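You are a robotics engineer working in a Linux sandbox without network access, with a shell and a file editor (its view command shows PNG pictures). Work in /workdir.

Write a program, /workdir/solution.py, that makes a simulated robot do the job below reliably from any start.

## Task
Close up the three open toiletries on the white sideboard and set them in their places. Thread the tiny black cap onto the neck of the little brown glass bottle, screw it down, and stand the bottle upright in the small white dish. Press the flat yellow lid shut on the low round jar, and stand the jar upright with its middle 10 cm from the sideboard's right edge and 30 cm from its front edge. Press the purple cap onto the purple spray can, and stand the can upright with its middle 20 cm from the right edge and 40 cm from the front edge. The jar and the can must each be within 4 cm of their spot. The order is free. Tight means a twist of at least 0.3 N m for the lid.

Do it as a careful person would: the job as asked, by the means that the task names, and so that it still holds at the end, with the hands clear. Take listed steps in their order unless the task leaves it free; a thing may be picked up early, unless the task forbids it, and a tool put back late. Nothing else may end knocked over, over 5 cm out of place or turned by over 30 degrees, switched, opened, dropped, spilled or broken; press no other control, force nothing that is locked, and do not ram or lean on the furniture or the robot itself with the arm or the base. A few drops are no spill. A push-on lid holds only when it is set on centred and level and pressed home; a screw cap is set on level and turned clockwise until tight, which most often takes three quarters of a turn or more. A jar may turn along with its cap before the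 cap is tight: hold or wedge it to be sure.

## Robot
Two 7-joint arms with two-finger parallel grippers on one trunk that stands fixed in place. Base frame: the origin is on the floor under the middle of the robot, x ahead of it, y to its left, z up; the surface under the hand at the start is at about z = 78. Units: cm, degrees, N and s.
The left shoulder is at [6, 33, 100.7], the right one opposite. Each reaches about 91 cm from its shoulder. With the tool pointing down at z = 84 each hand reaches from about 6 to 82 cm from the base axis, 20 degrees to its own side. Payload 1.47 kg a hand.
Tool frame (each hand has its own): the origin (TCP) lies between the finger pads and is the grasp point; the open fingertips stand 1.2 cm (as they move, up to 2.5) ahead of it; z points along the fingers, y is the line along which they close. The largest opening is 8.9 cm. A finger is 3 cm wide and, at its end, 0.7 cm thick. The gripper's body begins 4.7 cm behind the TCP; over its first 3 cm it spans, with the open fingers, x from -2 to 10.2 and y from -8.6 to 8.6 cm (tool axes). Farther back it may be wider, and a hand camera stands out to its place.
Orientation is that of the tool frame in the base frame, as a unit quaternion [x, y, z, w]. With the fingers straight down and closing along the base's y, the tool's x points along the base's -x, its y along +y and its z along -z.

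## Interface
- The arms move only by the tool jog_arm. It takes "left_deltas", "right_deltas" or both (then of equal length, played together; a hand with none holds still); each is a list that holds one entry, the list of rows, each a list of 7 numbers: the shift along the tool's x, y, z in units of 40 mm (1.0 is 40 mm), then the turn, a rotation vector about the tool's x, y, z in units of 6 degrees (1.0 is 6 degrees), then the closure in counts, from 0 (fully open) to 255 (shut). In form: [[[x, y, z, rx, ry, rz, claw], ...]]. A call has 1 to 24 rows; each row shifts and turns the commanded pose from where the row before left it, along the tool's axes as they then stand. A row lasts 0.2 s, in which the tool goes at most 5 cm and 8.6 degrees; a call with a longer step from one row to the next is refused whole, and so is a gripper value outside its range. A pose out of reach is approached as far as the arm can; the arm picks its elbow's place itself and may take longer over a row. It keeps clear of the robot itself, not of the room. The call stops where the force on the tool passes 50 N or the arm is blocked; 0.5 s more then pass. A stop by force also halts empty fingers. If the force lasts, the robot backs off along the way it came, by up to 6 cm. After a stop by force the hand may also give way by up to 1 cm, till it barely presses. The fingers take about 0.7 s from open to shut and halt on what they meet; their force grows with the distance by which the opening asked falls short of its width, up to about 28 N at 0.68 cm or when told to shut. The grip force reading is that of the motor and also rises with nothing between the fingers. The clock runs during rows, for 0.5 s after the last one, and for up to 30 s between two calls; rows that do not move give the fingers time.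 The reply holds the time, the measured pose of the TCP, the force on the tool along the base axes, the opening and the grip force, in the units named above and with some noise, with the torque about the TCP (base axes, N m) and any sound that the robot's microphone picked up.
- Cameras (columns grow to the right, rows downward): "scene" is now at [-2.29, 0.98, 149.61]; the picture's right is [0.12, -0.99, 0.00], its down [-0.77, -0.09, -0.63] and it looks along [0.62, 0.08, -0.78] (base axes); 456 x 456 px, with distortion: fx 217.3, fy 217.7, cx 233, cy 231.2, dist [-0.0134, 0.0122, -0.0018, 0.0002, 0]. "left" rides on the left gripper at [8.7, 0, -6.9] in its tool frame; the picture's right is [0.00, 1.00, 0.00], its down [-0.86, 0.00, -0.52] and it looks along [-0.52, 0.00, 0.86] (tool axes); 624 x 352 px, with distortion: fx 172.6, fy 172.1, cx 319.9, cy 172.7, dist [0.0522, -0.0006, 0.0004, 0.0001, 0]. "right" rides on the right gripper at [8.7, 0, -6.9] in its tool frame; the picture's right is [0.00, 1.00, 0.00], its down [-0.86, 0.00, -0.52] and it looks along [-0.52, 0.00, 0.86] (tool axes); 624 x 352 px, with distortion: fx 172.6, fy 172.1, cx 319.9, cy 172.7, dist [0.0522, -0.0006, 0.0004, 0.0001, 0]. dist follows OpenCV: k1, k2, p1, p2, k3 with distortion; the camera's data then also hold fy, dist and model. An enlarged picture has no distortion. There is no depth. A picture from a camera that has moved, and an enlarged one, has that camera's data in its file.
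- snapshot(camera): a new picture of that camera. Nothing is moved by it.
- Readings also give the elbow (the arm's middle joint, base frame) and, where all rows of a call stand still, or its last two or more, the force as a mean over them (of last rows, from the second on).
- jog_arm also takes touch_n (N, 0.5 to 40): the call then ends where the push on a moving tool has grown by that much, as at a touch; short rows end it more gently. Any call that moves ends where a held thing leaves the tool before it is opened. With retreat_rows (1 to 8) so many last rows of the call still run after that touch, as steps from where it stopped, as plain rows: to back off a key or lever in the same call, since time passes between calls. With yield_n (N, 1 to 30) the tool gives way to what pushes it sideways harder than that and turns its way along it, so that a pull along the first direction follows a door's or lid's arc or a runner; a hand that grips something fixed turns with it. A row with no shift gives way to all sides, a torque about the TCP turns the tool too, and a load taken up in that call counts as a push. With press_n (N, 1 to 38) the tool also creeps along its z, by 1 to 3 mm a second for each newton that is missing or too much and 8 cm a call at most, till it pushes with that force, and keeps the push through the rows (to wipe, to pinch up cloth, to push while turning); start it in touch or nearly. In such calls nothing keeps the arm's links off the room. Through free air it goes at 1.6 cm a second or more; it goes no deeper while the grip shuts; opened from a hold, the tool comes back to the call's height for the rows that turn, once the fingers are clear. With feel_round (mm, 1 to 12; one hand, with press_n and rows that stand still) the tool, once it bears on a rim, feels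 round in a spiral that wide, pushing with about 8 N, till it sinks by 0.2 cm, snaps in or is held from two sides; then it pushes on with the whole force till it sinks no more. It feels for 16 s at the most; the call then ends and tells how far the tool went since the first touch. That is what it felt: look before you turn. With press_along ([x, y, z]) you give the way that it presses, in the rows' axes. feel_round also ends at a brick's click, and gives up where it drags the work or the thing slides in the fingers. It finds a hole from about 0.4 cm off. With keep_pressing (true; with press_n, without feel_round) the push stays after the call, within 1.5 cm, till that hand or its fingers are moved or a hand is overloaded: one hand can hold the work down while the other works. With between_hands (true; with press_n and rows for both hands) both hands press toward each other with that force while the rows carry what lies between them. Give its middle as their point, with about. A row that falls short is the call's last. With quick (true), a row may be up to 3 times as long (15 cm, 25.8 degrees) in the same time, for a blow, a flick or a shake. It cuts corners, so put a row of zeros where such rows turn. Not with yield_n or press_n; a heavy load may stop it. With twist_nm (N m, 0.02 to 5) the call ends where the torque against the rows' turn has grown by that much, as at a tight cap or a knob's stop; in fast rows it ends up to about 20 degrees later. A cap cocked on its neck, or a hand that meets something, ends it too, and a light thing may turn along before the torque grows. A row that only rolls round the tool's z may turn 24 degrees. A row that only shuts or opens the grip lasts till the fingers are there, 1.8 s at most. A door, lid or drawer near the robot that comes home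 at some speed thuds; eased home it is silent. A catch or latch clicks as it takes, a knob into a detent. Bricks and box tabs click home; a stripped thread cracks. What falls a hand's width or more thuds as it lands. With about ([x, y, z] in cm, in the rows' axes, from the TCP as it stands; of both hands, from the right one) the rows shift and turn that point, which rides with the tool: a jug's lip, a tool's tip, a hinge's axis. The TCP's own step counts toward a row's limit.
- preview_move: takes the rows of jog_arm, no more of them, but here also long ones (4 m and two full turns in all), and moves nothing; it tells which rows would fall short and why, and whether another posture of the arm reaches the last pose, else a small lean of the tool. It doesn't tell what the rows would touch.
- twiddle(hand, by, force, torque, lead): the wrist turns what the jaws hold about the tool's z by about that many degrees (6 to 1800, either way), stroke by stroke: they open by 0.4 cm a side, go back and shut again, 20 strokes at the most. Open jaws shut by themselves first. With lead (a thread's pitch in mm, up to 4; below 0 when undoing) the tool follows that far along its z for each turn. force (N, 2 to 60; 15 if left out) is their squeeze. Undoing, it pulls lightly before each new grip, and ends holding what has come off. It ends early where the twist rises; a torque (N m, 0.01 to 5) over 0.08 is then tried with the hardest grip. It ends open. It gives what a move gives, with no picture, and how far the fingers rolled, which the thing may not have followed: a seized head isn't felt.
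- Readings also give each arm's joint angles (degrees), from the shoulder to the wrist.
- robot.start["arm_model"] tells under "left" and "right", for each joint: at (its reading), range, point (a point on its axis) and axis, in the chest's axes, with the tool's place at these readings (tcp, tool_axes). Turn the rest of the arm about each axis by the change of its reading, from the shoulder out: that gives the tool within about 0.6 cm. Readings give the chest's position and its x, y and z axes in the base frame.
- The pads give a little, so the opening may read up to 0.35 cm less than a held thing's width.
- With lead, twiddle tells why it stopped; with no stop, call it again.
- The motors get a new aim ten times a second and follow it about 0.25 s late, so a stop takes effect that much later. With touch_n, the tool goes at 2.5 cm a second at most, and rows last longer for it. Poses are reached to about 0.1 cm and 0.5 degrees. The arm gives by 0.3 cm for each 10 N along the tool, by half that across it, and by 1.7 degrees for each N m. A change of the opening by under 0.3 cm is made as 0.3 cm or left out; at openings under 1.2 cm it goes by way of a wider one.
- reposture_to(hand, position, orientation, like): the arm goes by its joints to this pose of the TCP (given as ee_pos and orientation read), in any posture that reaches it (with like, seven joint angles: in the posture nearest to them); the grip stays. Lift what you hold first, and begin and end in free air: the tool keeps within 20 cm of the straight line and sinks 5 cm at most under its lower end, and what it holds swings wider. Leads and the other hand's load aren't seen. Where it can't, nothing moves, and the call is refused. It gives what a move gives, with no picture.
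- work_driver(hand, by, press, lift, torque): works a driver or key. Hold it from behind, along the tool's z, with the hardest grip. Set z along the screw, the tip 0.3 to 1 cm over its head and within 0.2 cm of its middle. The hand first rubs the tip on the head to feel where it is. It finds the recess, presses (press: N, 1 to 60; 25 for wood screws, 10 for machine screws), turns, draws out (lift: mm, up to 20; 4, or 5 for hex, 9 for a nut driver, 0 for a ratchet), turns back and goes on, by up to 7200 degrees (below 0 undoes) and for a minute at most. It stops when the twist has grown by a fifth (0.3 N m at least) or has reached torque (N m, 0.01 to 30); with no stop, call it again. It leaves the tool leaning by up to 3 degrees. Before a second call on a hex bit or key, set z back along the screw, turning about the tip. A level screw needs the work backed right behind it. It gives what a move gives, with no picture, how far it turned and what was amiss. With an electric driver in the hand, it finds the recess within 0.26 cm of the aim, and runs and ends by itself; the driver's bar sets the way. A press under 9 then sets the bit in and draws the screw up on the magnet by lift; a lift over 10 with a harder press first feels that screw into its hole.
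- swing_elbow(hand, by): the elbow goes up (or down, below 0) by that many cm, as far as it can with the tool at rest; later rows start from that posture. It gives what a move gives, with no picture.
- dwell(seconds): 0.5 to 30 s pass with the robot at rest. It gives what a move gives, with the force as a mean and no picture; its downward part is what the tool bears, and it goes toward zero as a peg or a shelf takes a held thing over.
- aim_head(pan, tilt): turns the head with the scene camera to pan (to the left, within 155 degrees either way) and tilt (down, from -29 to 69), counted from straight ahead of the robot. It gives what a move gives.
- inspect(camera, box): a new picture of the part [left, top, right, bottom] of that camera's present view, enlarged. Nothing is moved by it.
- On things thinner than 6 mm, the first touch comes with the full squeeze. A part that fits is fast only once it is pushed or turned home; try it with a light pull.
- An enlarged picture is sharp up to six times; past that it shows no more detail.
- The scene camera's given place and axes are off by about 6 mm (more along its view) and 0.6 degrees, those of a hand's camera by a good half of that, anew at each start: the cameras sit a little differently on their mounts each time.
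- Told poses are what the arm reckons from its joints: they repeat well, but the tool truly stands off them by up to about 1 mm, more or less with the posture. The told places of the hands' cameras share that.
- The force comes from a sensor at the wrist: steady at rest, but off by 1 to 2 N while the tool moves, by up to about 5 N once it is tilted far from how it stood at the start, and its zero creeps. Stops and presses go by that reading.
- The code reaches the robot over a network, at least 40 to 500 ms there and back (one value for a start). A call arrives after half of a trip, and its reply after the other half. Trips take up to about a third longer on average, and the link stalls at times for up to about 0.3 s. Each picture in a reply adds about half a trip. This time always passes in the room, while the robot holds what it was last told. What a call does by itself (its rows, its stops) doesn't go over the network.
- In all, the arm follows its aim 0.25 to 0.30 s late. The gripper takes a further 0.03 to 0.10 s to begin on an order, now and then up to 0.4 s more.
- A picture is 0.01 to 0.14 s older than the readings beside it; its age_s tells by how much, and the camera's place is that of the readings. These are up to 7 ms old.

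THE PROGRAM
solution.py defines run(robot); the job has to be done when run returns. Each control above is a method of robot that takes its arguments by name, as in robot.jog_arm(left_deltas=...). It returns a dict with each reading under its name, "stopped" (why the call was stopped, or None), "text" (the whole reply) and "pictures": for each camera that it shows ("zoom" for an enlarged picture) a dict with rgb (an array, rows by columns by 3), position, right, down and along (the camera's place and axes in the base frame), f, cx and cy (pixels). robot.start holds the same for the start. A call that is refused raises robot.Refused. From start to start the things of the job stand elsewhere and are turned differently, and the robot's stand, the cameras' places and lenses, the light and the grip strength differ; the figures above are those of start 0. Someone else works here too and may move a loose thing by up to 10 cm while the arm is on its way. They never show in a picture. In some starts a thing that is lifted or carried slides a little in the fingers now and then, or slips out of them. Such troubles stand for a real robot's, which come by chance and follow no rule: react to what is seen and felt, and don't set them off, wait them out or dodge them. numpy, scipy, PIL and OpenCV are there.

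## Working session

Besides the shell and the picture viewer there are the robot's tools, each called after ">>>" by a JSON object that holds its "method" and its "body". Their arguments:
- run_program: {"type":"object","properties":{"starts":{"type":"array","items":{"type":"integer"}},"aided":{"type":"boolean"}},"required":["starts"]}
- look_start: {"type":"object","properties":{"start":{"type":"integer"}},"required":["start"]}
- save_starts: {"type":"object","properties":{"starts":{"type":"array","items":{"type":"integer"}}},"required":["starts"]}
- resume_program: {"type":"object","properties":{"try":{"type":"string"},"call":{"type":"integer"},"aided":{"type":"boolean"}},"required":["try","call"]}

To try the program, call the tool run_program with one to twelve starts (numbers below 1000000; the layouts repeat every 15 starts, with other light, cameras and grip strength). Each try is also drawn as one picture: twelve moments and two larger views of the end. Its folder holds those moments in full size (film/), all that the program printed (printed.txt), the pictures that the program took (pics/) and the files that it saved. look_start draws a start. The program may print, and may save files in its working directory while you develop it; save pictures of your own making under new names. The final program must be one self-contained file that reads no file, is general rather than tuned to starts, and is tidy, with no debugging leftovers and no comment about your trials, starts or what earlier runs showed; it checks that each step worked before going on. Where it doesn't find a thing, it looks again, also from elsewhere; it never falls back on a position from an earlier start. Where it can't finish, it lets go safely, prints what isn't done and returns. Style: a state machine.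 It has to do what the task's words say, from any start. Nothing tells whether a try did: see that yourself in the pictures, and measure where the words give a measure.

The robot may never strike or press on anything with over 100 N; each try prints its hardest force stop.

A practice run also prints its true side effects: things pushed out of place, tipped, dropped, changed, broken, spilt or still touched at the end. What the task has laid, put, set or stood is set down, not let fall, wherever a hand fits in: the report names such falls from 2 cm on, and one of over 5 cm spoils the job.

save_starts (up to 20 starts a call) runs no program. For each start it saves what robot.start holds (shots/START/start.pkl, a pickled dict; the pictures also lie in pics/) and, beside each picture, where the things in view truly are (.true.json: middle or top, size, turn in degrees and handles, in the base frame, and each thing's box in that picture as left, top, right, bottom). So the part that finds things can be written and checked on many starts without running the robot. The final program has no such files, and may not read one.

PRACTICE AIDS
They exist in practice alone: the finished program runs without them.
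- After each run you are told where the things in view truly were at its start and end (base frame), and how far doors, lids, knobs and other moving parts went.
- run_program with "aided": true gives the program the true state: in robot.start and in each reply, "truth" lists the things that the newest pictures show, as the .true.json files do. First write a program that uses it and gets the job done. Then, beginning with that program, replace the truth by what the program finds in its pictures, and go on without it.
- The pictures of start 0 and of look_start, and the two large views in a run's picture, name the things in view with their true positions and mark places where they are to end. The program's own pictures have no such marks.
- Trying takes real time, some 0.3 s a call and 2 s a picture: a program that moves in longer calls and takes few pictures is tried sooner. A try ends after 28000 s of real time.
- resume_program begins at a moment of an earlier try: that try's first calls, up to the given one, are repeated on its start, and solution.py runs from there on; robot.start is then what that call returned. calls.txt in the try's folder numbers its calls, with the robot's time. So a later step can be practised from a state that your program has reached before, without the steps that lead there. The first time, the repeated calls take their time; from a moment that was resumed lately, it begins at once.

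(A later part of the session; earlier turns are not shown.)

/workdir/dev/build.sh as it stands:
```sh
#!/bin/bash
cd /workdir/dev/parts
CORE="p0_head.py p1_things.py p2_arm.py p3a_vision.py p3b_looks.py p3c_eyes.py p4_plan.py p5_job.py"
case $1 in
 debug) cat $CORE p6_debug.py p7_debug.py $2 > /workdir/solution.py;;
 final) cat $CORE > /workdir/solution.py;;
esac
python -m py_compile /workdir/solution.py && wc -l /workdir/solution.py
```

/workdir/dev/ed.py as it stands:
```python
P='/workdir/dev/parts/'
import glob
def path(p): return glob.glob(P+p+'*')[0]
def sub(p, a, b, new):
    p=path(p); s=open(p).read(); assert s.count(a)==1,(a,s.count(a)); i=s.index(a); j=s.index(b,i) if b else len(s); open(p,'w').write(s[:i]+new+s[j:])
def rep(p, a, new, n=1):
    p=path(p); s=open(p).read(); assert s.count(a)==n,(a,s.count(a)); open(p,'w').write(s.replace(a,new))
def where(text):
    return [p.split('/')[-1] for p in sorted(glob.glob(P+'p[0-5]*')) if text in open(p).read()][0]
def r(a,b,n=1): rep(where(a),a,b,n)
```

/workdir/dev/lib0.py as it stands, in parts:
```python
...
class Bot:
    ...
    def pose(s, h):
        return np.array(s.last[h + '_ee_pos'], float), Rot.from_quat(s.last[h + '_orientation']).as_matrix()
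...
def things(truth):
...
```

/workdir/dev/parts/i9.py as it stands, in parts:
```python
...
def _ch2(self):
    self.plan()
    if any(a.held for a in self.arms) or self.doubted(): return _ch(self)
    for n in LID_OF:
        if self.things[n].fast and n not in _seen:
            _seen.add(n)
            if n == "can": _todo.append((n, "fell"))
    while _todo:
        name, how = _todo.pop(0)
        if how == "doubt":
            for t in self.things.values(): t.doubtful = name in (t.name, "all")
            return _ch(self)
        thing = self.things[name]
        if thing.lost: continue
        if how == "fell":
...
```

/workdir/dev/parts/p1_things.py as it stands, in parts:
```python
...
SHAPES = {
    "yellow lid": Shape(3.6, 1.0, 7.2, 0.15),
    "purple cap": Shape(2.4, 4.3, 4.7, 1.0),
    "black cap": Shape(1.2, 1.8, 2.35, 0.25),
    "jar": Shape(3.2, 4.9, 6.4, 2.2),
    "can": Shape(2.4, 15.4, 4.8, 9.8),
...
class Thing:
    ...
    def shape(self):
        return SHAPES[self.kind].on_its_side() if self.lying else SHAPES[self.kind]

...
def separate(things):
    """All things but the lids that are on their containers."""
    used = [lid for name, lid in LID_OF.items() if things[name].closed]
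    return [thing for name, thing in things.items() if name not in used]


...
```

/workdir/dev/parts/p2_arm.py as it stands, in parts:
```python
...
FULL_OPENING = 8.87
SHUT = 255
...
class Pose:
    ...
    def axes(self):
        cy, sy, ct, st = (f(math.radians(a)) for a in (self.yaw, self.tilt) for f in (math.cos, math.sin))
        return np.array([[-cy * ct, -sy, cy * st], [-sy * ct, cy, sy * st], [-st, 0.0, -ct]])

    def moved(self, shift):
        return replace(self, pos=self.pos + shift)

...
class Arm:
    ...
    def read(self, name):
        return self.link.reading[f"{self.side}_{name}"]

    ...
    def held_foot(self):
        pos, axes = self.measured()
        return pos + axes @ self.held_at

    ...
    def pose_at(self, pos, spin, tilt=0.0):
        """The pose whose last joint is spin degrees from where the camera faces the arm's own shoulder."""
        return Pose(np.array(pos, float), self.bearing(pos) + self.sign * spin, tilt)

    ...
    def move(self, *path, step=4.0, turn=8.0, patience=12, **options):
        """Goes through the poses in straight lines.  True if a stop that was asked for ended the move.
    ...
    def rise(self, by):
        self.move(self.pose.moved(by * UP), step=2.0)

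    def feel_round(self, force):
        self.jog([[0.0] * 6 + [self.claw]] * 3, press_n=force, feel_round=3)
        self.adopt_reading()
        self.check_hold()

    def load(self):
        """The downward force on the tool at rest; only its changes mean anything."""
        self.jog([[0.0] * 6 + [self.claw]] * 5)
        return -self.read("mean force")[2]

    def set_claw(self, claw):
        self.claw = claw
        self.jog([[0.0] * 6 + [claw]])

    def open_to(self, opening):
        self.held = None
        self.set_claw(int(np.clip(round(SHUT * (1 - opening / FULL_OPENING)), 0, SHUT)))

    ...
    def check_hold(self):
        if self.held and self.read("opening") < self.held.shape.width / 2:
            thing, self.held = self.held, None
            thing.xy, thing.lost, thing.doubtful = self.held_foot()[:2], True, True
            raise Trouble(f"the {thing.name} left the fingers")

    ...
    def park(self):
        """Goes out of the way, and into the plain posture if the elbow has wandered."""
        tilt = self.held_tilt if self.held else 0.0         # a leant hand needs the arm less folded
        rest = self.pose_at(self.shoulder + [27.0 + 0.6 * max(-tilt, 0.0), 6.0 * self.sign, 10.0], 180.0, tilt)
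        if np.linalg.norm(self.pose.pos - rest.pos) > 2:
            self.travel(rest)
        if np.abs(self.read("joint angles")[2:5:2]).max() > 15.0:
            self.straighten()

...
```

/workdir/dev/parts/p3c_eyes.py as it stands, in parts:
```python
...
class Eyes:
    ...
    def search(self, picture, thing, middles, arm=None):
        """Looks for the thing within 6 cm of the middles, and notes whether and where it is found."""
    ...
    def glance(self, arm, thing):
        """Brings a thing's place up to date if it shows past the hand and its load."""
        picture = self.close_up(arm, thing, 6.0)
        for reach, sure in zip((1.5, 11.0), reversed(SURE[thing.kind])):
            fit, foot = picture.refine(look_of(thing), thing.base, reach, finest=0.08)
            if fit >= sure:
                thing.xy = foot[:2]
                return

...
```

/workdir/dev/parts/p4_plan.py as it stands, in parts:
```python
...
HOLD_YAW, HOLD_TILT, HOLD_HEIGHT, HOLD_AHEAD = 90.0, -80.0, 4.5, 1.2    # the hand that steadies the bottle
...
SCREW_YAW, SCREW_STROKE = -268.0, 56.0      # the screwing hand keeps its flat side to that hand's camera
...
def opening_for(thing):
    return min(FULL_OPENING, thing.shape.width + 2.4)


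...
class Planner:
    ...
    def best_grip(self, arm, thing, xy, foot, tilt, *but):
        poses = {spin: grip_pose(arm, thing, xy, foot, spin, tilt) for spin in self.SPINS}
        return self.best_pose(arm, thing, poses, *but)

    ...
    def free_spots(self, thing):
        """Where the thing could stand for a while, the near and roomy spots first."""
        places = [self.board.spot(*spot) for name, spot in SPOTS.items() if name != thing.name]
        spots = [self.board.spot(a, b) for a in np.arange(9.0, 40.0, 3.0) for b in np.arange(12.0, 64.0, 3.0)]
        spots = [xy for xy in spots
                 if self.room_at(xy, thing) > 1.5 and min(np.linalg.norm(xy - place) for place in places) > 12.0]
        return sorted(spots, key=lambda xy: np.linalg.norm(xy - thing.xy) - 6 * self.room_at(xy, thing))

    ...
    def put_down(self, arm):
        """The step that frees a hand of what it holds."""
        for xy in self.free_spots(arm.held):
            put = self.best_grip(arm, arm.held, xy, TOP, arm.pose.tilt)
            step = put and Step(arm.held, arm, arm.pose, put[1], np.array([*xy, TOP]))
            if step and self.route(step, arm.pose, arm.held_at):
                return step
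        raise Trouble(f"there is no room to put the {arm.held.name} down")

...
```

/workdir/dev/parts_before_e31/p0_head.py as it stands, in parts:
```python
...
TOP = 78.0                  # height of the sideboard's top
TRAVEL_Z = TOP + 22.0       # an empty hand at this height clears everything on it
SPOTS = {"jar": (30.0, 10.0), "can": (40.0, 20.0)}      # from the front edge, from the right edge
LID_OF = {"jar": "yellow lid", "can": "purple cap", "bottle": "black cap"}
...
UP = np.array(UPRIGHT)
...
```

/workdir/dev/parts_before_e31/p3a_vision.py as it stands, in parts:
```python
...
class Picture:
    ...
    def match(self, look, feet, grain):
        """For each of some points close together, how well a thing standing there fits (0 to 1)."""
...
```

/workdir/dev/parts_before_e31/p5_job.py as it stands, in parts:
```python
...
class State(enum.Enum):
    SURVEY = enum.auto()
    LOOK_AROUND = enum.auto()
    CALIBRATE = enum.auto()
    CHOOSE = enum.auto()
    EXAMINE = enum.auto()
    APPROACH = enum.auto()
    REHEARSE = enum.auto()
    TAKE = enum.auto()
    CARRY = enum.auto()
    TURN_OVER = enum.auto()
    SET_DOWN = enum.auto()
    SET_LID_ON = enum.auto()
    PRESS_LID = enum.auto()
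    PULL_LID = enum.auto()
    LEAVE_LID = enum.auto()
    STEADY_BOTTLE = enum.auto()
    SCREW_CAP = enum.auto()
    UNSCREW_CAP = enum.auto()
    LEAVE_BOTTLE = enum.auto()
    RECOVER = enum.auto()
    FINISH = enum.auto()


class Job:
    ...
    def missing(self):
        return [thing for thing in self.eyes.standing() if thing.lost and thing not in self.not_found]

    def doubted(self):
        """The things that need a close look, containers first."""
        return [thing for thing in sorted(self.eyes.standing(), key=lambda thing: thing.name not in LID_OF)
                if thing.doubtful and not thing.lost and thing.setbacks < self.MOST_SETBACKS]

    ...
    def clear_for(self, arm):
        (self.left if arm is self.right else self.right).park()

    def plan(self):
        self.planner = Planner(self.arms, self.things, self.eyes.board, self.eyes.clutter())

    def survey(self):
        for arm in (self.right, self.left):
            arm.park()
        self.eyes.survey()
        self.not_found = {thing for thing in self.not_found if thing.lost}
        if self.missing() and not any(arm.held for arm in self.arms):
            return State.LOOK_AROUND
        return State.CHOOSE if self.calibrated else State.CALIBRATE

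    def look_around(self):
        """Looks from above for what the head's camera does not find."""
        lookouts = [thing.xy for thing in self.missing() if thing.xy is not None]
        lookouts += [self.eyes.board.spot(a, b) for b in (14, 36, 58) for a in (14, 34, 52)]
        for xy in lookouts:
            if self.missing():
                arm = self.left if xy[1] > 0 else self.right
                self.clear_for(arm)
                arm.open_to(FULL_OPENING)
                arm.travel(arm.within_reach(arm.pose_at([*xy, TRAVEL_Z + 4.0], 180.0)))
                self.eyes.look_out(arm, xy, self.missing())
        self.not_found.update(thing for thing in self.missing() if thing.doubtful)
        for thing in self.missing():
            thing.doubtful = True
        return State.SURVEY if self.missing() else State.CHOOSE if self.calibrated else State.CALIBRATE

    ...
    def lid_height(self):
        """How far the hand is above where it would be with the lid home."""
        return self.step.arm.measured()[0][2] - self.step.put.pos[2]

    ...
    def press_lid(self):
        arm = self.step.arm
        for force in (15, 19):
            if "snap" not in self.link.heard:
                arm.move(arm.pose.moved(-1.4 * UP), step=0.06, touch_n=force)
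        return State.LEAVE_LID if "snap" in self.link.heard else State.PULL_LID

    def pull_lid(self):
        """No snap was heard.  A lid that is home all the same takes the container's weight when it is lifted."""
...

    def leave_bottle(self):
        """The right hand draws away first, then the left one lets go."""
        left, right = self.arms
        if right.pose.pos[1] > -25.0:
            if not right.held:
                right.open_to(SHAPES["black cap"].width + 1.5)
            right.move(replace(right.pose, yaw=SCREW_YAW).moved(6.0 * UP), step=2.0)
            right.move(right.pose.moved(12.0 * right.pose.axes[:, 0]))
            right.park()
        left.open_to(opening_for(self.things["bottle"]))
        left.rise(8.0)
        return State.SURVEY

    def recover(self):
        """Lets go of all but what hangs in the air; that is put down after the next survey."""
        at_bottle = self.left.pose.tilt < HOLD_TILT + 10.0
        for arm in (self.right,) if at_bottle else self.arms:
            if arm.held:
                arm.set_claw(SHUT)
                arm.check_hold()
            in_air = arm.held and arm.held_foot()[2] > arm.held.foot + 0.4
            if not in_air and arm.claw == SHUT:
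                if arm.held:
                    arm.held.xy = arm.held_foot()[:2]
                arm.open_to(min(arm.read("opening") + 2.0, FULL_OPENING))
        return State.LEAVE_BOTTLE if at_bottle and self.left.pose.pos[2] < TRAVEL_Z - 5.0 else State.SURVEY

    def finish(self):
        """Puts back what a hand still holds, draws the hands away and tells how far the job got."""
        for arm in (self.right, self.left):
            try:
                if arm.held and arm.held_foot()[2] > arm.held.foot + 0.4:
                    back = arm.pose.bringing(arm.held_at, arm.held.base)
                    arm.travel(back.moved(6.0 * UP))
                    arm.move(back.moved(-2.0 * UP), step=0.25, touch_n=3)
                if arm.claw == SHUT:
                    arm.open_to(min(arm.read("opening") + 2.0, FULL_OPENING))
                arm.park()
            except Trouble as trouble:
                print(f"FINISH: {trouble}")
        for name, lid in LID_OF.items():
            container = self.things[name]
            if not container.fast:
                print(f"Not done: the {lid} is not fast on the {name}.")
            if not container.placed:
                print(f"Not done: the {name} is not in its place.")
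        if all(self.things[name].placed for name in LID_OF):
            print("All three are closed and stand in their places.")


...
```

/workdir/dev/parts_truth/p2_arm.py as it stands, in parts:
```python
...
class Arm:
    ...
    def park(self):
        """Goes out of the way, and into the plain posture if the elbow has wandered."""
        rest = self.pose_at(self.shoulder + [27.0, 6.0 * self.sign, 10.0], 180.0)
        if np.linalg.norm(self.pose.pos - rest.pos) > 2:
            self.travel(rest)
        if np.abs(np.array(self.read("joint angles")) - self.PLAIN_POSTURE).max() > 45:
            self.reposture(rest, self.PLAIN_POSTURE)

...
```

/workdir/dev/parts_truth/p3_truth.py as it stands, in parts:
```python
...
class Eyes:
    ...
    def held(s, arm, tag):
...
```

```bash
cd /workdir; python - <<'EOF'
import glob,re,numpy as np
for run in sorted(glob.glob('runs/0[2-5]*')):
    try: L=open(run+'/log.txt').read().split('\n')
    except OSError: continue
    for i,l in enumerate(L):
        m=re.match(r"@ STATE press_lid [\d.]+ \('yellow lid', '(\w+)'.*'h ([-\d.]+)'",l)
        if not m or float(m[2])<0.4: continue
        prev=[x for x in L[i-3:i] if 'ee_pos' in x][-1]
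        p0=np.array(eval(re.search(r"'ee_pos': (\[.*?\])",prev)[1])); out=[]
        for x in L[i+1:i+14]:
            if x.startswith('@ STATE'): out.append(x.split()[2]); break
            if 'ee_pos' in x:
                p=np.array(eval(re.search(r"'ee_pos': (\[.*?\])",x)[1])); row=re.search(r'row (\d+)',x); out.append(f"r{row and row[1]} {(p-p0).round(2)} {'snap' if 'snap' in x else ''}")
        errs=[re.search(r'\[([^\[]*)\]$',x)[1] for x in L[max(0,i-110):i] if re.match(r'@ sight \w+ (jar 0.6|yellow lid 0.9).*\]$',x)]
        print(run[5:],m[1][0],m[2],' '.join(out),errs[-2:])
EOF
```

```text
020_start11 r 0.49 r21 [-0.02  0.03 -0.43] snap rNone [-0.01  0.03 -0.43]  rNone [ 0.03 -0.06  3.48]  survey ['0.04 0.02', '0.1  0.03']
020_start12 r 0.59 r18 [ 0.12  0.05 -0.23]  r24 [ 0.08 -0.04 -0.58] snap rNone [ 0.09 -0.03 -0.58]  rNone [-0.06  0.    3.41]  ['-0.12 -0.11', '-0.02 -0.  ']
020_start14 r 0.64 r21 [ 0.02  0.09 -0.2 ]  rNone [ 0.13  0.17 -0.62] snap rNone [ 0.1   0.15 -0.62]  rNone [-0.16 -0.09  3.16]  ['-0.07 -0.02', '0.1  0.02']
020_start6 r 0.59 r19 [ 0.03  0.   -0.1 ]  rNone [ 0.19  0.04 -0.54] snap rNone [ 0.18  0.03 -0.54]  rNone [-0.01 -0.06  3.41]  ['-0.03 -0.03', '0.05 0.03']
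020_start7 r 0.57 r24 [ 0.07  0.01 -0.55] snap rNone [ 0.02  0.02 -0.58]  rNone [-0.09 -0.05  3.36]  survey ['-0.05 -0.02', ' 0.09 -0.01']
020_start9 r 0.60 r17 [ 0.08  0.06 -0.16]  r23 [ 0.07  0.05 -0.53] snap rNone [ 0.07  0.05 -0.54]  rNone [-0.07  0.04  3.33]  ['-0.06 -0.01', '0.08 0.05']
021_start12 r 0.60 r15 [ 0.07  0.05 -0.03]  rNone [ 0.37  0.19 -0.52]  rNone [ 0.32  0.17 -0.49]  rNone [-0.07 -0.03  3.31]  ['-0.27 -0.14', ' 0.06 -0.17']
021_start28 r 0.62 r21 [ 0.08  0.04 -0.24]  r22 [ 0.09  0.05 -0.26]  r3 [-0.08 -0.05 -0.65] snap rNone [-0.02 -0.02 -0.74]  ['-0.11 -0.08', ' 0.04 -0.02']
021_start43 r 0.59 rNone [ 0.09  0.06 -0.59] snap rNone [ 0.15  0.07 -0.63]  rNone [-0.09 -0.01  3.35]  survey ['-0.12 -0.1 ', ' 0.1  -0.02']
028_start0 r 0.57 r24 [ 0.06 -0.02 -0.57] snap leave_lid ['0.07 0.03', ' 0.09 -0.04']
028_start12 r 0.60 r24 [ 0.06  0.06 -0.54] snap leave_lid ['-0.04 -0.09', '-0.1  -0.14']
030_start6 r 0.58 r24 [ 0.12  0.1  -0.18]  r23 [ 0.09  0.05 -0.2 ]  pull_lid ['-0.03 -0.02', '-0.03 -0.04']
030_start6 r 0.58 r20 [ 0.05  0.09 -0.19]  r21 [ 0.    0.07 -0.2 ]  pull_lid ['-0.01  0.07', '-0.02 -0.  ']
030_start9 r 0.60 r17 [ 0.05  0.   -0.04]  r23 [ 0.13 -0.05 -0.17]  pull_lid ['-0.03  0.03', '-0.02 -0.  ']
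030_start9 r 0.63 r17 [ 0.04  0.01 -0.08]  r22 [ 0.04  0.01 -0.32]  pull_lid ['-0.04  0.01', '0.02 0.07']
032_start2 r 0.59 rNone [ 0.17  0.13 -0.53] snap leave_lid ['-0.11 -0.04', '-0.11 -0.05']
043_start7001 r 0.57 r23 [ 0.06  0.   -0.53] snap leave_lid [' 0.02 -0.02', '-0.   -0.01']
043_start7017 r 0.62 r24 [ 0.06  0.05 -0.57] snap leave_lid ['-0.    0.03', '0.02 0.01']
043_start7065 r 0.59 r24 [ 0.06  0.07 -0.54] snap leave_lid [' 0.03 -0.01', '-0.02 -0.02']
045_start11 r 0.61 r24 [ 0.05  0.02 -0.59] snap leave_lid ['0.04 0.03', ' 0.06 -0.03']
045_start12 r 0.60 r23 [ 0.04  0.05 -0.58] snap leave_lid ['-0.04 -0.06', '-0.02 -0.12']
045_start7065 r 0.62 rNone [ 0.05  0.07 -0.6 ] snap leave_lid ['0.03 0.  ', ' 0.02 -0.02']
048_start0 r 0.61 rNone [ 0.08  0.05 -0.56] snap leave_lid ['0.03 0.02', ' 0.05 -0.04']
048_start12 r 0.57 r24 [ 0.05  0.06 -0.52] snap leave_lid ['-0.04 -0.06', '-0.07 -0.14']
048_start2 r 0.59 r23 [ 0.02  0.06 -0.53] snap leave_lid ['-0.09 -0.06', '-0.08 -0.04']
048_start7 r 0.53 rNone [ 0.14  0.06 -0.53] snap leave_lid ['-0.04 -0.01', '-0.03 -0.02']
048_start7001 r 0.58 r24 [-0.02  0.   -0.57] snap leave_lid ['0.01 0.02', ' 0.03 -0.01']
049_start0 r 0.55 r24 [ 0.12  0.   -0.53] snap leave_lid ['0.1  0.01', ' 0.07 -0.01']
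049_start7 r 0.57 r22 [ 0.06  0.04 -0.52] snap leave_lid ['-0.05  0.01', '-0.11 -0.06']
049_start7017 r 0.58 r22 [ 0.03  0.08 -0.54] snap leave_lid ['-0.02  0.04', '-0.01  0.02']
054_start11 r 0.55 r24 [ 0.06  0.   -0.52] snap leave_lid ['0.06 0.01', ' 0.03 -0.05']
055_start11 r 0.59 r24 [ 0.06  0.01 -0.55] snap leave_lid [' 0.03 -0.01', ' 0.04 -0.04']
056_start8 r 0.55 r24 [ 0.05  0.02 -0.49] snap r24 [ 0.05  0.09 -0.49]  pull_lid ['-0.06  0.03', '-0.05  0.03']
057_start10 r 0.58 r15 [ 0.07  0.04 -0.01]  r18 [ 0.02  0.05 -0.03]  pull_lid [' 0.07 -0.07', ' 0.03 -0.14']
057_start10 r 0.59 r14 [ 0.05  0.02 -0.05]  r19 [ 0.03  0.1  -0.24]  pull_lid [' 0.08 -0.06', ' 0.09 -0.17']
058_start7 r 0.56 r17 [0.09 0.02 0.  ]  r21 [-0.06  0.03 -0.18]  pull_lid ['-0.03 -0.05', '-0.07  0.04']
058_start7 r 0.56 r24 [ 0.09 -0.01 -0.48] snap leave_lid ['-0.03 -0.05', '-0.04 -0.07']
059_start0 r 0.56 r17 [0.01 0.05 0.  ]  r21 [ 0.03 -0.01 -0.02]  pull_lid ['0.07 0.05', '0.05 0.07']
059_start13 r 0.62 r17 [ 0.    0.03 -0.12]  rNone [ 0.1   0.07 -0.61] snap leave_lid ['-0.01 -0.05', ' 0.   -0.15']
```

```bash
cd /workdir/dev; cp -r parts parts_before_e33; cat > e33.py <<'EOF'
from ed import *
r('''        tilt = self.held_tilt if self.held else 0.0         # a leant hand needs the arm less folded
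        rest = self.pose_at(self.shoulder + [27.0 + 0.6 * max(-tilt, 0.0), 6.0 * self.sign, 10.0], 180.0, tilt)
''', '''        rest = self.pose_at(self.shoulder + [27.0, 6.0 * self.sign, 10.0], 180.0)
''')
r('''        """The step that frees a hand of what it holds."""
        for xy in self.free_spots(arm.held):
            put = self.best_grip(arm, arm.held, xy, TOP, arm.pose.tilt)
''', '''        """The step that frees a hand of what it holds, clear of wherever a lost thing may be by now."""
        self.clutter = np.vstack([self.clutter, *([*t.xy, t.shape.radius + MOVED_BY, t.foot + t.shape.height]
                                                  for t in separate(self.things) if t.lost and t.xy is not None)])
        for xy in self.free_spots(arm.held):
            put = self.best_grip(arm, arm.held, xy, TOP, arm.held_tilt)
''')
r('''SPOTS = {"jar"''', '''MOVED_BY = 10.0             # how far someone else may move a thing
SPOTS = {"jar"''')
r("for reach, sure in zip((1.5, 11.0), reversed", "for reach, sure in zip((1.5, MOVED_BY + 1.0), reversed")
r('''        if self.missing() and not any(arm.held for arm in self.arms):
''', '''        if self.missing():
''')
r('''        self.plan()
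        for arm in self.arms:
            if arm.held:
                self.step = self.planner.put_down(arm)
                return State.CARRY
        if self.doubted():''', '''        self.plan()
        if self.doubted():''')
r('''    RECOVER = enum.auto()
''', '''    RECOVER = enum.auto()
    FREE_HAND = enum.auto()
''')
sub('p5', "    def leave_bottle(self):", "    def finish(self):", '''    def leave_bottle(self):
        """The right hand draws away first, then the left one lets go."""
        left, right = self.arms
        if np.linalg.norm((right.pose.pos - left.pose.pos)[:2]) < 8.0:
            if not right.held:
                right.open_to(SHAPES["black cap"].width + 1.5)
            right.move(replace(right.pose, yaw=SCREW_YAW).moved(6.0 * UP), step=2.0)
            right.move(right.pose.moved(12.0 * right.pose.axes[:, 0]))
        if not right.held:
            right.park()
        left.open_to(opening_for(self.things["bottle"]))
        left.rise(8.0)
        return State.FREE_HAND

    def recover(self):
        """Lets go of all but what hangs in the air."""
        at_bottle = self.left.pose.tilt < HOLD_TILT + 10.0
        for arm in (self.right,) if at_bottle else self.arms:
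            if arm.held:
                arm.set_claw(SHUT)
                arm.check_hold()
            in_air = arm.held and arm.held_foot()[2] > arm.held.foot + 0.4
            if not in_air and arm.claw == SHUT:
                if arm.held:
                    arm.held.xy = arm.held_foot()[:2]
                arm.open_to(min(arm.read("opening") + 2.0, FULL_OPENING))
        return State.LEAVE_BOTTLE if at_bottle and self.left.pose.pos[2] < TRAVEL_Z - 5.0 else State.FREE_HAND

    def free_hand(self):
        """What a hand still holds is set down close by before the hands draw away."""
        for arm in self.arms:
            if arm.held:
                self.clear_for(arm)
                self.plan()
                self.step = self.planner.put_down(arm)
                return State.CARRY
        return State.SURVEY

''')
r('''        for force in (15, 19):
            if "snap" not in self.link.heard:
                arm.move(arm.pose.moved(-1.4 * UP), step=0.06, touch_n=force)
''', '''        for force in (15, 19):
            if "snap" not in self.link.heard:
                arm.move(arm.pose.moved(-1.4 * UP), step=0.06, touch_n=force)
            if "snap" not in self.link.heard and force == 15 and self.lid_height() > 0.3:
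                arm.feel_round(8)
''')
EOF
python e33.py; echo 'Job.NUDGES = [(0.25, 0.15, 0), (-0.3, 0, 0), (0, 0, 0), (0.2, 0, 0), (-0.2, 0, 0), (0, 0.2, 0)]' > parts/i2b.py; ./build.sh debug i2b.py; grep -h "STATE press_lid.*purple" ../runs/0[345]*/log.txt | sed -e "s/.*'h \([-0-9.]*\)'.*/\1/" | sort -n | tr '\n' ' '
```

```text
1861 /workdir/solution.py
-0.33 -0.26 -0.23 -0.22 0.04 0.04 0.04 0.04 0.04 0.04 0.04 0.05 0.05 0.05 0.05 0.05 0.05 0.05 0.05 0.05 0.05 0.05 0.05 0.06 0.06 0.06 0.06 0.06 0.06 0.06 0.07 0.07 0.07 0.07 0.07 0.07 0.07 0.07 0.07 0.07 0.07 0.07 0.07 0.07 0.07 0.07 0.08 0.08 0.08 0.08 0.08 0.08 0.08 0.09 1.56 1.58 1.60 2.22 3.08 
```

>>> {"method": "run_program", "body": {"starts": [0,6,9], "aided": true}}

```text
start 0: the program ran to its end; ended at 988 s after 521 calls; force stops 0; side effects: none; picture: runs/060_start0/film.png
truly, at the start (base frame, cm): oil dropper bottle middle [59.1, 6.8, 82.0], turned 58.0 degrees; trinket dish middle [89.4, 16.0, 79.2], turned -151.0 degrees; body butter jar middle [59.4, -11.3, 80.5], turned 25.0 degrees; white sideboard top top [68.0, 45.0, 78.0], turned -90.0 degrees; hair spray can middle [46.3, 27.9, 85.7], turned 94.0 degrees; lid middle [46.0, -10.0, 78.5], turned -90.0 degrees; lid middle [47.0, 5.0, 78.9], turned -90.0 degrees; lid middle [46.0, 20.0, 80.1], turned -90.0 degrees
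truly, at the end (base frame, cm): oil dropper bottle middle [89.4, 15.9, 82.8], turned 62.0 degrees; trinket dish middle [89.4, 16.0, 79.2], turned -151.0 degrees; body butter jar middle [64.5, -19.9, 80.5], turned 11.0 degrees; white sideboard top top [68.0, 45.0, 78.0], turned -90.0 degrees; hair spray can middle [74.1, -9.9, 85.7], turned 68.0 degrees; tail comb middle [39.5, -57.0, 75.9], turned -82.0 degrees
truly, parts that move: sideboard right door turns from 0 (shut) to 88 (open) degrees: 0 at the start, 0 to 0 on the way, 0 at the end; sideboard top drawer slides from 0 (shut) to 400 (open) mm: 0 at the start, 0 to 0 on the way, 0 at the end
PULL_LID: the yellow lid did not go home
SET_LID_ON: the jar is not where it was expected
PULL_LID: the yellow lid did not go home
The can is set down to be taken anew: it slid in the fingers.
All three are closed and stand in their places.

start 6: the program ran to its end; ended at 575 s after 292 calls; force stops 0; side effects: none; picture: runs/060_start6/film.png
truly, at the start (base frame, cm): oil dropper bottle middle [58.0, 11.1, 82.0], turned -149.0 degrees; trinket dish middle [81.4, 5.9, 79.2], turned -159.0 degrees; body butter jar middle [58.7, -7.8, 80.5], turned -33.0 degrees; hair spray can middle [53.9, 23.4, 85.7], turned -25.0 degrees; lid middle [46.0, 20.0, 80.1], turned -90.0 degrees; lid middle [46.0, -10.0, 78.5], turned -90.0 degrees; lid middle [47.0, 5.0, 78.9], turned -90.0 degrees
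truly, at the end (base frame, cm): oil dropper bottle middle [81.6, 5.9, 82.8], turned -126.0 degrees; trinket dish middle [81.4, 5.9, 79.2], turned -159.0 degrees; body butter jar middle [64.8, -19.8, 80.5], turned -44.0 degrees; white sideboard top top [68.0, 45.0, 78.0], turned -90.0 degrees; hair spray can middle [74.8, -9.7, 85.7], turned -55.0 degrees; tail comb middle [39.5, -57.0, 75.9], turned -82.0 degrees
truly, parts that move: sideboard right door turns from 0 (shut) to 88 (open) degrees: 0 at the start, 0 to 0 on the way, 0 at the end; sideboard top drawer slides from 0 (shut) to 400 (open) mm: 0 at the start, 0 to 0 on the way, 0 at the end
All three are closed and stand in their places.

start 9: the program ran to its end; ended at 1173 s after 575 calls; force stops 0; side effects: none; picture: runs/060_start9/film.png
truly, at the start (base frame, cm): oil dropper bottle middle [62.6, -11.6, 82.0], turned 81.0 degrees; trinket dish middle [75.8, 14.8, 79.2], turned -86.0 degrees; body butter jar middle [51.4, -12.6, 80.5], turned -97.0 degrees; white sideboard top top [63.0, 45.0, 78.0], turned -90.0 degrees; hair spray can middle [47.9, 4.4, 85.7], turned -146.0 degrees; lid middle [41.0, 20.0, 80.1], turned -90.0 degrees; lid middle [42.0, 5.0, 78.9], turned -90.0 degrees; lid middle [41.0, -10.0, 78.5], turned -90.0 degrees
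truly, at the end (base frame, cm): oil dropper bottle middle [76.1, 14.9, 82.8], turned 66.0 degrees; trinket dish middle [75.8, 14.8, 79.2], turned -86.0 degrees; body butter jar middle [59.7, -19.9, 80.5], turned -93.0 degrees; white sideboard top top [63.0, 45.0, 78.0], turned -90.0 degrees; hair spray can middle [69.7, -10.0, 85.7], turned -168.0 degrees; tail comb middle [34.5, -57.0, 75.9], turned -82.0 degrees; lid middle [59.7, -19.9, 82.8], turned 75.0 degrees
truly, parts that move: sideboard right door turns from 0 (shut) to 88 (open) degrees: 0 at the start, 0 to 0 on the way, 0 at the end; sideboard top drawer slides from 0 (shut) to 400 (open) mm: 0 at the start, 0 to 0 on the way, 0 at the end; sideboard middle drawer slides from 0 (shut) to 400 (open) mm: 0 at the start, 0 to 0 on the way, 0 at the end
PULL_LID: the yellow lid did not go home
SET_LID_ON: the jar is not where it was expected
SET_LID_ON: the jar is not where it was expected
SET_LID_ON: the jar is not where it was expected
SET_LID_ON: the jar is not where it was expected
All three are closed and stand in their places.
```

```bash
cd /workdir; for s in 0 6 9; do echo == $s; grep -n -A9 "STATE press_lid.*yellow" runs/060_start$s/log.txt | grep -v "joints allow" | sed -e "s/'joint angles.*//" -e "s/the force on the tool changed by.*tool got//" -e "s/'ft_torque.*//" | cut -c1-260; done; grep -n "^@ \(STATE\|TROUBLE\|sight.*jar\|search.*jar\|pose\)" runs/060_start9/log.txt | sed -n '/did not go home/,$p' | cut -c1-150 | head -60
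```

```text
== 0
251:@ STATE press_lid 165.7 ('yellow lid', 'right', 0.0, [59.5, -11.3, 82.3], 'h 0.61', 'turned 0')
252-#88 jog_arm {'right_deltas': '24 rows sum [0.0, -0.0, 1.4, 0.32, 0.0, -0.0] claw 255', 'touch_n': 15}
253-    {'stopped': "stopped in row 19 (right hand): ", 'time_s': 170.2, 'ee_pos': [59.87, -11.35, 84.8], 'wrist_force': [0.3, -0.2, 1.0], 
255-#89 jog_arm {'right_deltas': '3 rows sum [0.0, 0.0, 0.0, 0.0, 0.0, 0.0] claw 255', 'press_n': 8, 'feel_round': 3}
256-    {'stopped': None, 'time_s': 187.5, 'ee_pos': [59.82, -11.03, 84.79], 'wrist_force': [-1.9, -1.4, 8.4], 'mean force': [0.09, -0.54, 7.89], 
258-#90 jog_arm {'right_deltas': '24 rows sum [-0.0, 0.0, 1.4, -0.43, 0.0, -0.0] claw 255', 'touch_n': 19}
259-    {'stopped': "stopped in row 24 (right hand): ", 'time_s': 192.9, 'ee_pos': [60.04, -10.96, 84.74], 'wrist_force': [-0.6, -0.7, 1.4], 
--
643:@ STATE press_lid 460.4 ('yellow lid', 'right', 0.0, [58.6, -10.8, 82.3], 'h 0.60', 'turned 0')
644-#222 jog_arm {'right_deltas': '24 rows sum [-0.01, -0.0, 1.4, 0.07, -0.0, 0.0] claw 255', 'touch_n': 15}
645-    {'stopped': "stopped in row 18 (right hand): ", 'time_s': 464.8, 'ee_pos': [58.72, -11.04, 84.8], 'wrist_force': [-0.1, -0.2, 0.8], 
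647-#223 jog_arm {'right_deltas': '3 rows sum [0.0, 0.0, 0.0, 0.0, 0.0, 0.0] claw 255', 'press_n': 8, 'feel_round': 3}
648-    {'stopped': None, 'time_s': 482.1, 'ee_pos': [58.4, -11.04, 84.8], 'wrist_force': [0.3, -2.1, 9.6], 'mean force': [0.03, -0.46, 8.04], 
650-#224 jog_arm {'right_deltas': '24 rows sum [-0.01, 0.0, 1.4, -0.11, 0.0, -0.0] claw 255', 'touch_n': 19}
651-    {'stopped': "stopped in row 22 (right hand): ", 'time_s': 487.2, 'ee_pos': [58.47, -11.01, 84.71], 'wrist_force': [0.0, -0.5, 2.3], 
--
859:@ STATE press_lid 610.9 ('yellow lid', 'right', 0.0, [58.2, -10.4, 82.3], 'h 0.76', 'turned 0')
860-#295 jog_arm {'right_deltas': '24 rows sum [-0.0, 0.0, 1.4, -0.09, 0.0, -0.0] claw 255', 'touch_n': 15}
861-    {'stopped': "stopped in row 24 (right hand): ", 'time_s': 616.7, 'ee_pos': [58.19, -10.49, 84.49], 'wrist_force': [-0.6, -0.4, 1.6], 
863-@ STATE leave_lid 616.7 ('yellow lid', 'right', 0.0, [58.2, -10.4, 82.3], 'h 0.19', 'turned 0')
864-#296 jog_arm {'right_deltas': '1 rows sum [0.0, 0.0, 0.0, 0.0, 0.0, 0.0] claw 0'}
865-    {'stopped': None, 'time_s': 617.8, 'ee_pos': [58.19, -10.49, 84.49], 'wrist_force': [0.2, 0.0, 0.3], 'mean force': [0.15, -0.1, 0.46], 
867-#297 jog_arm {'right_deltas': '2 rows sum [-0.04, 0.03, -3.81, -0.09, -0.14, 0.23] claw 0'}
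868-    {'stopped': None, 'time_s': 619.0, 'ee_pos': [58.15, -10.56, 88.24], 'wrist_force': [0.2, -0.1, 0.6], 
== 6
428:@ STATE press_lid 277.4 ('yellow lid', 'right', 0.0, [58.6, -7.9, 82.3], 'h 0.60', 'turned 0')
429-#143 jog_arm {'right_deltas': '24 rows sum [0.0, 0.0, 1.4, 0.0, 0.0, -0.0] claw 255', 'touch_n': 15}
430-    {'stopped': "stopped in row 22 (right hand): ", 'time_s': 282.5, 'ee_pos': [59.06, -7.84, 84.68], 'wrist_force': [-0.5, 0.4, 0.3], 
432-#144 jog_arm {'right_deltas': '3 rows sum [0.0, 0.0, 0.0, 0.0, 0.0, 0.0] claw 255', 'press_n': 8, 'feel_round': 3}
433-    {'stopped': None, 'time_s': 300.1, 'ee_pos': [58.99, -7.37, 84.37], 'wrist_force': [-2.2, -1.4, 8.6], 'mean force': [-0.37, -0.27, 7.73], 
435-#145 jog_arm {'right_deltas': '24 rows sum [-0.01, 0.0, 1.4, -0.06, -0.0, -0.0] claw 255', 'touch_n': 19}
436-    {'stopped': None, 'time_s': 305.8, 'ee_pos': [59.29, -7.24, 84.19], 'wrist_force': [-6.0, -3.8, 25.9], 
== 9
414:@ STATE press_lid 263.2 ('yellow lid', 'right', 0.0, [51.6, -12.6, 82.3], 'h 0.59', 'turned 0')
415-#138 jog_arm {'right_deltas': '24 rows sum [-0.0, 0.0, 1.4, -0.22, -0.0, -0.0] claw 255', 'touch_n': 15}
416-    {'stopped': "stopped in row 15 (right hand): ", 'time_s': 267.0, 'ee_pos': [51.76, -12.59, 84.87], 'wrist_force': [0.4, -0.4, 0.9], 
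418-#139 jog_arm {'right_deltas': '3 rows sum [0.0, 0.0, 0.0, 0.0, 0.0, 0.0] claw 255', 'press_n': 8, 'feel_round': 3}
419-    {'stopped': None, 'time_s': 284.4, 'ee_pos': [51.43, -12.56, 84.83], 'wrist_force': [-0.9, -2.2, 9.8], 'mean force': [0.5, -0.68, 7.72], 
421-#140 jog_arm {'right_deltas': '24 rows sum [-0.0, -0.0, 1.4, 0.14, -0.0, 0.0] claw 255', 'touch_n': 19}
422-    {'stopped': None, 'time_s': 290.0, 'ee_pos': [51.71, -12.38, 84.36], 'wrist_force': [-3.1, -1.3, 24.5], 
--
1255:@ STATE press_lid 888.8 ('yellow lid', 'right', 0.0, [50.5, -12.7, 82.3], 'h 0.60', 'turned 0')
1256-#426 jog_arm {'right_deltas': '24 rows sum [-0.01, -0.0, 1.4, 0.07, -0.0, 0.0] claw 255', 'touch_n': 15}
1257-    {'stopped': "stopped in row 20 (right hand): ", 'time_s': 893.4, 'ee_pos': [50.56, -13.06, 84.76], 'wrist_force': [0.0, -0.5, 2.7], 
1259-#427 jog_arm {'right_deltas': '3 rows sum [0.0, 0.0, 0.0, 0.0, 0.0, 0.0] claw 255', 'press_n': 8, 'feel_round': 3}
1260-    {'stopped': None, 'time_s': 910.8, 'ee_pos': [50.32, -12.71, 84.49], 'wrist_force': [1.1, 0.8, 6.1], 'mean force': [0.1, -0.51, 7.22], 
1262-#428 jog_arm {'right_deltas': '24 rows sum [-0.01, -0.0, 1.4, 0.06, -0.0, 0.0] claw 255', 'touch_n': 19}
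1263-    {'stopped': "stopped in row 18 (right hand): ", 'time_s': 915.1, 'ee_pos': [50.27, -12.71, 84.36], 'wrist_force': [-0.7, -0.7, 1.5], 
432:@ TROUBLE the yellow lid did not go home
433:@ STATE recover 294.5 
437:@ STATE free_hand 295.5 
438:@ STATE carry 295.5 ('yellow lid', 'right', 0.0, [53.5, 0.0, 78.0], 'h 5.33', 'turned 0')
452:@ STATE set_down 302.6 ('yellow lid', 'right', 0.0, [53.5, 0.0, 78.0], 'h 1.75', 'turned 0')
464:@ STATE survey 307.4 
472:@ search head jar 1 fit 0.64 [ 50.67 -12.77]  [0.85 0.18]
475:@ STATE choose 312.3 
476:@ STATE examine 312.3 ('yellow lid', 'right', 0.0, [53.5, 0.0, 78.0], 'h 30.67', 'turned 0')
499:@ pose jar fit 0.60 [0. 0. 1.] [-0.05  0.03]  true 0 -94.0
500:@ STATE choose 336.2 
501:@ STATE examine 336.2 
532:@ pose yellow lid fit 0.66 [0. 0. 1.] [-0.07  0.01]  true 0 -85.0
533:@ STATE choose 370.0 
539:@ STATE approach 377.0 ('yellow lid', 'left', 0.0, [50.4, -12.8, 82.3], 'h 26.61', 'turned 0')
556:@ STATE rehearse 385.0 ('yellow lid', 'left', 0.0, [50.4, -12.8, 82.3], 'h -0.43', 'turned 0')
560:@ STATE take 385.0 ('yellow lid', 'left', 0.0, [50.4, -12.8, 82.3], 'h -0.43', 'turned 0')
567:@ STATE carry 389.7 ('yellow lid', 'left', 0.0, [50.4, -12.8, 82.3], 'h -4.25', 'turned 0')
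586:@ STATE set_lid_on 400.1 ('yellow lid', 'left', 0.0, [50.4, -12.8, 82.3], 'h 2.71', 'turned 0')
588:@ sight left jar 2.0 fit 0.05 [ 52.75 -10.78] LOST [-0.05  0.03]
589:@ TROUBLE the jar is not where it was expected
590:@ STATE recover 400.1 
594:@ STATE free_hand 402.1 
595:@ STATE carry 402.1 ('yellow lid', 'left', 0.0, [53.5, 15.0, 78.0], 'h 6.98', 'turned 0')
609:@ STATE set_down 413.5 ('yellow lid', 'left', 0.0, [53.5, 15.0, 78.0], 'h 3.08', 'turned 0')
621:@ STATE survey 419.7 
633:@ search head jar 35 fit 0.64 [ 50.68 -12.73]  [0.18 0.07]
634:@ STATE choose 427.7 
635:@ STATE examine 427.7 ('yellow lid', 'left', 0.0, [53.5, 15.0, 78.0], 'h 30.69', 'turned 0')
658:@ pose jar fit 0.61 [0. 0. 1.] [0.03 0.07]  true 0 -94.0
659:@ STATE choose 453.1 
660:@ STATE examine 453.1 
688:@ pose yellow lid fit 0.66 [0. 0. 1.] [0.13 0.08]  true 0 170.0
689:@ STATE choose 484.5 
690:@ STATE approach 484.5 ('yellow lid', 'left', 0.0, [50.5, -12.7, 82.3], 'h 15.95', 'turned 0')
713:@ STATE rehearse 498.7 ('yellow lid', 'left', 0.0, [50.5, -12.7, 82.3], 'h -0.45', 'turned 0')
717:@ STATE take 498.7 ('yellow lid', 'left', 0.0, [50.5, -12.7, 82.3], 'h -0.45', 'turned 0')
724:@ STATE carry 503.0 ('yellow lid', 'left', 0.0, [50.5, -12.7, 82.3], 'h -4.30', 'turned 0')
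746:@ STATE set_lid_on 515.7 ('yellow lid', 'left', 0.0, [50.5, -12.7, 82.3], 'h 2.47', 'turned 0')
748:@ sight left jar 2.0 fit 0.00 [ 47.98 -15.28] LOST [0.03 0.07]
749:@ TROUBLE the jar is not where it was expected
750:@ STATE recover 515.7 
754:@ STATE free_hand 517.6 
755:@ STATE carry 517.6 ('yellow lid', 'left', 0.0, [44.5, 27.0, 78.0], 'h 6.85', 'turned 0')
769:@ STATE set_down 530.2 ('yellow lid', 'left', 0.0, [44.5, 27.0, 78.0], 'h 3.08', 'turned 0')
781:@ STATE survey 536.5 
793:@ search head jar 35 fit 0.64 [ 50.68 -12.73]  [0.18 0.07]
794:@ STATE choose 542.0 
795:@ STATE examine 542.0 ('yellow lid', 'left', 0.0, [44.5, 27.0, 78.0], 'h 30.72', 'turned 0')
818:@ pose jar fit 0.61 [0. 0. 1.] [0.03 0.07]  true 0 -94.0
819:@ STATE choose 566.4 
820:@ STATE examine 566.4 
845:@ pose yellow lid fit 0.64 [0. 0. 1.] [0.11 0.09]  true 0 -119.0
846:@ STATE choose 596.5 
847:@ STATE approach 596.5 ('yellow lid', 'left', 0.0, [50.5, -12.7, 82.3], 'h 15.73', 'turned 0')
867:@ STATE rehearse 609.1 ('yellow lid', 'left', 0.0, [50.5, -12.7, 82.3], 'h -0.41', 'turned 0')
871:@ STATE take 609.1 ('yellow lid', 'left', 0.0, [50.5, -12.7, 82.3], 'h -0.41', 'turned 0')
878:@ STATE carry 613.7 ('yellow lid', 'left', 0.0, [50.5, -12.7, 82.3], 'h -4.26', 'turned 0')
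900:@ STATE set_lid_on 629.5 ('yellow lid', 'left', 0.0, [50.5, -12.7, 82.3], 'h 2.91', 'turned 0')
902:@ sight left jar 2.0 fit 0.00 [ 47.98 -15.28] LOST [0.03 0.07]
```

```bash
cd /workdir; grep -n "sight.*jar 2.0.*LOST" runs/0[2-6]*/log.txt | cut -c1-140; ls runs/060_start9/ | grep "sight2.0_jar"; ls runs/060_start0/ | grep "sight2.0_jar"; ls runs/057_start10 | grep "sight2.0_jar"; ls dev/*.py | tr '\n' ' '
```

```text
runs/057_start10/log.txt:812:@ sight right jar 2.0 fit 0.23 [ 50.08 -22.09] LOST [ 0.18 -0.14]
runs/058_start7/log.txt:604:@ sight right jar 2.0 fit 0.09 [ 66.88 -12.51] LOST [8.53 2.69]
runs/060_start0/log.txt:447:@ sight right jar 2.0 fit 0.26 [ 59.92 -10.33] LOST [0.07 0.02]
runs/060_start9/log.txt:588:@ sight left jar 2.0 fit 0.05 [ 52.75 -10.78] LOST [-0.05  0.03]
runs/060_start9/log.txt:748:@ sight left jar 2.0 fit 0.00 [ 47.98 -15.28] LOST [0.03 0.07]
runs/060_start9/log.txt:902:@ sight left jar 2.0 fit 0.00 [ 47.98 -15.28] LOST [0.03 0.07]
runs/060_start9/log.txt:1064:@ sight right jar 2.0 fit 0.37 [ 51.28 -13.03] LOST [0.02 0.07]
131_sight2.0_jar.pkl
196_sight2.0_jar.pkl
251_sight2.0_jar.pkl
304_sight2.0_jar.pkl
360_sight2.0_jar.pkl
419_sight2.0_jar.pkl
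081_sight2.0_jar.pkl
154_sight2.0_jar.pkl
216_sight2.0_jar.pkl
288_sight2.0_jar.pkl
200_sight2.0_jar.pkl
268_sight2.0_jar.pkl
329_sight2.0_jar.pkl
398_sight2.0_jar.pkl
dev/e1.py dev/e10.py dev/e11.py dev/e12.py dev/e13.py dev/e14.py dev/e15.py dev/e16.py dev/e17.py dev/e18.py dev/e19.py dev/e2.py dev/e20.py dev/e21.py dev/e22.py dev/e23.py dev/e24.py dev/e25.py dev/e26.py dev/e27.py dev/e28.py dev/e29.py dev/e3.py dev/e30.py dev/e31.py dev/e32.py dev/e33.py dev/e4.py dev/e5.py dev/e6.py dev/e7.py dev/e8.py dev/e9.py dev/ed.py dev/grid.py dev/jl.py dev/jt.py dev/kin.py dev/lib0.py dev/lint.py dev/looks0.py dev/sol_v2.py dev/summ.py dev/t_anch.py dev/t_cal.py dev/t_diff.py dev/t_down.py dev/t_edge.py dev/t_false.py dev/t_fetch.py dev/t_glob.py dev/t_h.py dev/t_heat.py dev/t_hold.py dev/t_hold2.py dev/t_kin.py dev/t_kin2.py dev/t_lie.py dev/t_loc.py dev/t_loose.py dev/t_merit.py dev/t_mouth.py dev/t_mouth2.py dev/t_mouth3.py dev/t_moved.py dev/t_neck.py dev/t_off.py dev/t_over.py dev/t_pale.py dev/t_pk.py dev/t_plan.py dev/t_pose.py dev/t_purp.py dev/t_purp2.py dev/t_rand.py dev/t_rel.py dev/t_show.py dev/t_sight.py dev/t_slide.py dev/t_survey.py dev/t_top.py dev/t_tune.py dev/t_turn.py dev/t_v.py dev/tile.py dev/tile2.py dev/vlib.py dev/wind.py 
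```

```bash
cd /workdir; python - <<'EOF'
import pickle,cv2,numpy as np
fs=['060_start9/131','060_start9/196','060_start9/251','060_start9/360','060_start0/154','057_start10/268']
ims=[]
for f in fs:
    d=pickle.load(open(f'runs/{f}_sight2.0_jar.pkl','rb')); im=cv2.resize(d['rgb'][...,::-1],(420,350)); cv2.putText(im,f+' w%d'%d['white'].mean(),(5,15),0,0.5,(0,0,255),1); ims.append(im)
cv2.imwrite('/tmp/j.png',np.vstack([np.hstack(ims[:3]),np.hstack(ims[3:])]))
EOF
sed -n 1062,1068p runs/060_start9/log.txt | cut -c1-200
```

```text
@ STATE set_lid_on 747.2 ('yellow lid', 'right', 0.0, [50.5, -12.7, 82.3], 'h 2.60', 'turned 0')
#360 inspect {'camera': 'right', 'box': [197, 0, 444, 210]}
@ sight right jar 2.0 fit 0.37 [ 51.28 -13.03] LOST [0.02 0.07]
@ TROUBLE the jar is not where it was expected
@ STATE recover 747.2 
#361 jog_arm {'right_deltas': '1 rows sum [0.0, 0.0, 0.0, 0.0, 0.0, 0.0] claw 255'}
    {'stopped': None, 'time_s': 749.1, 'ee_pos': [46.02, -9.52, 86.85], 'wrist_force': [0.6, 0.2, -0.3], 'mean force': [0.76, 0.12, -0.25], 'ft_torque': [-0.03, 0.09, 0.0], 'opening': 7.1, 'grip_force
```

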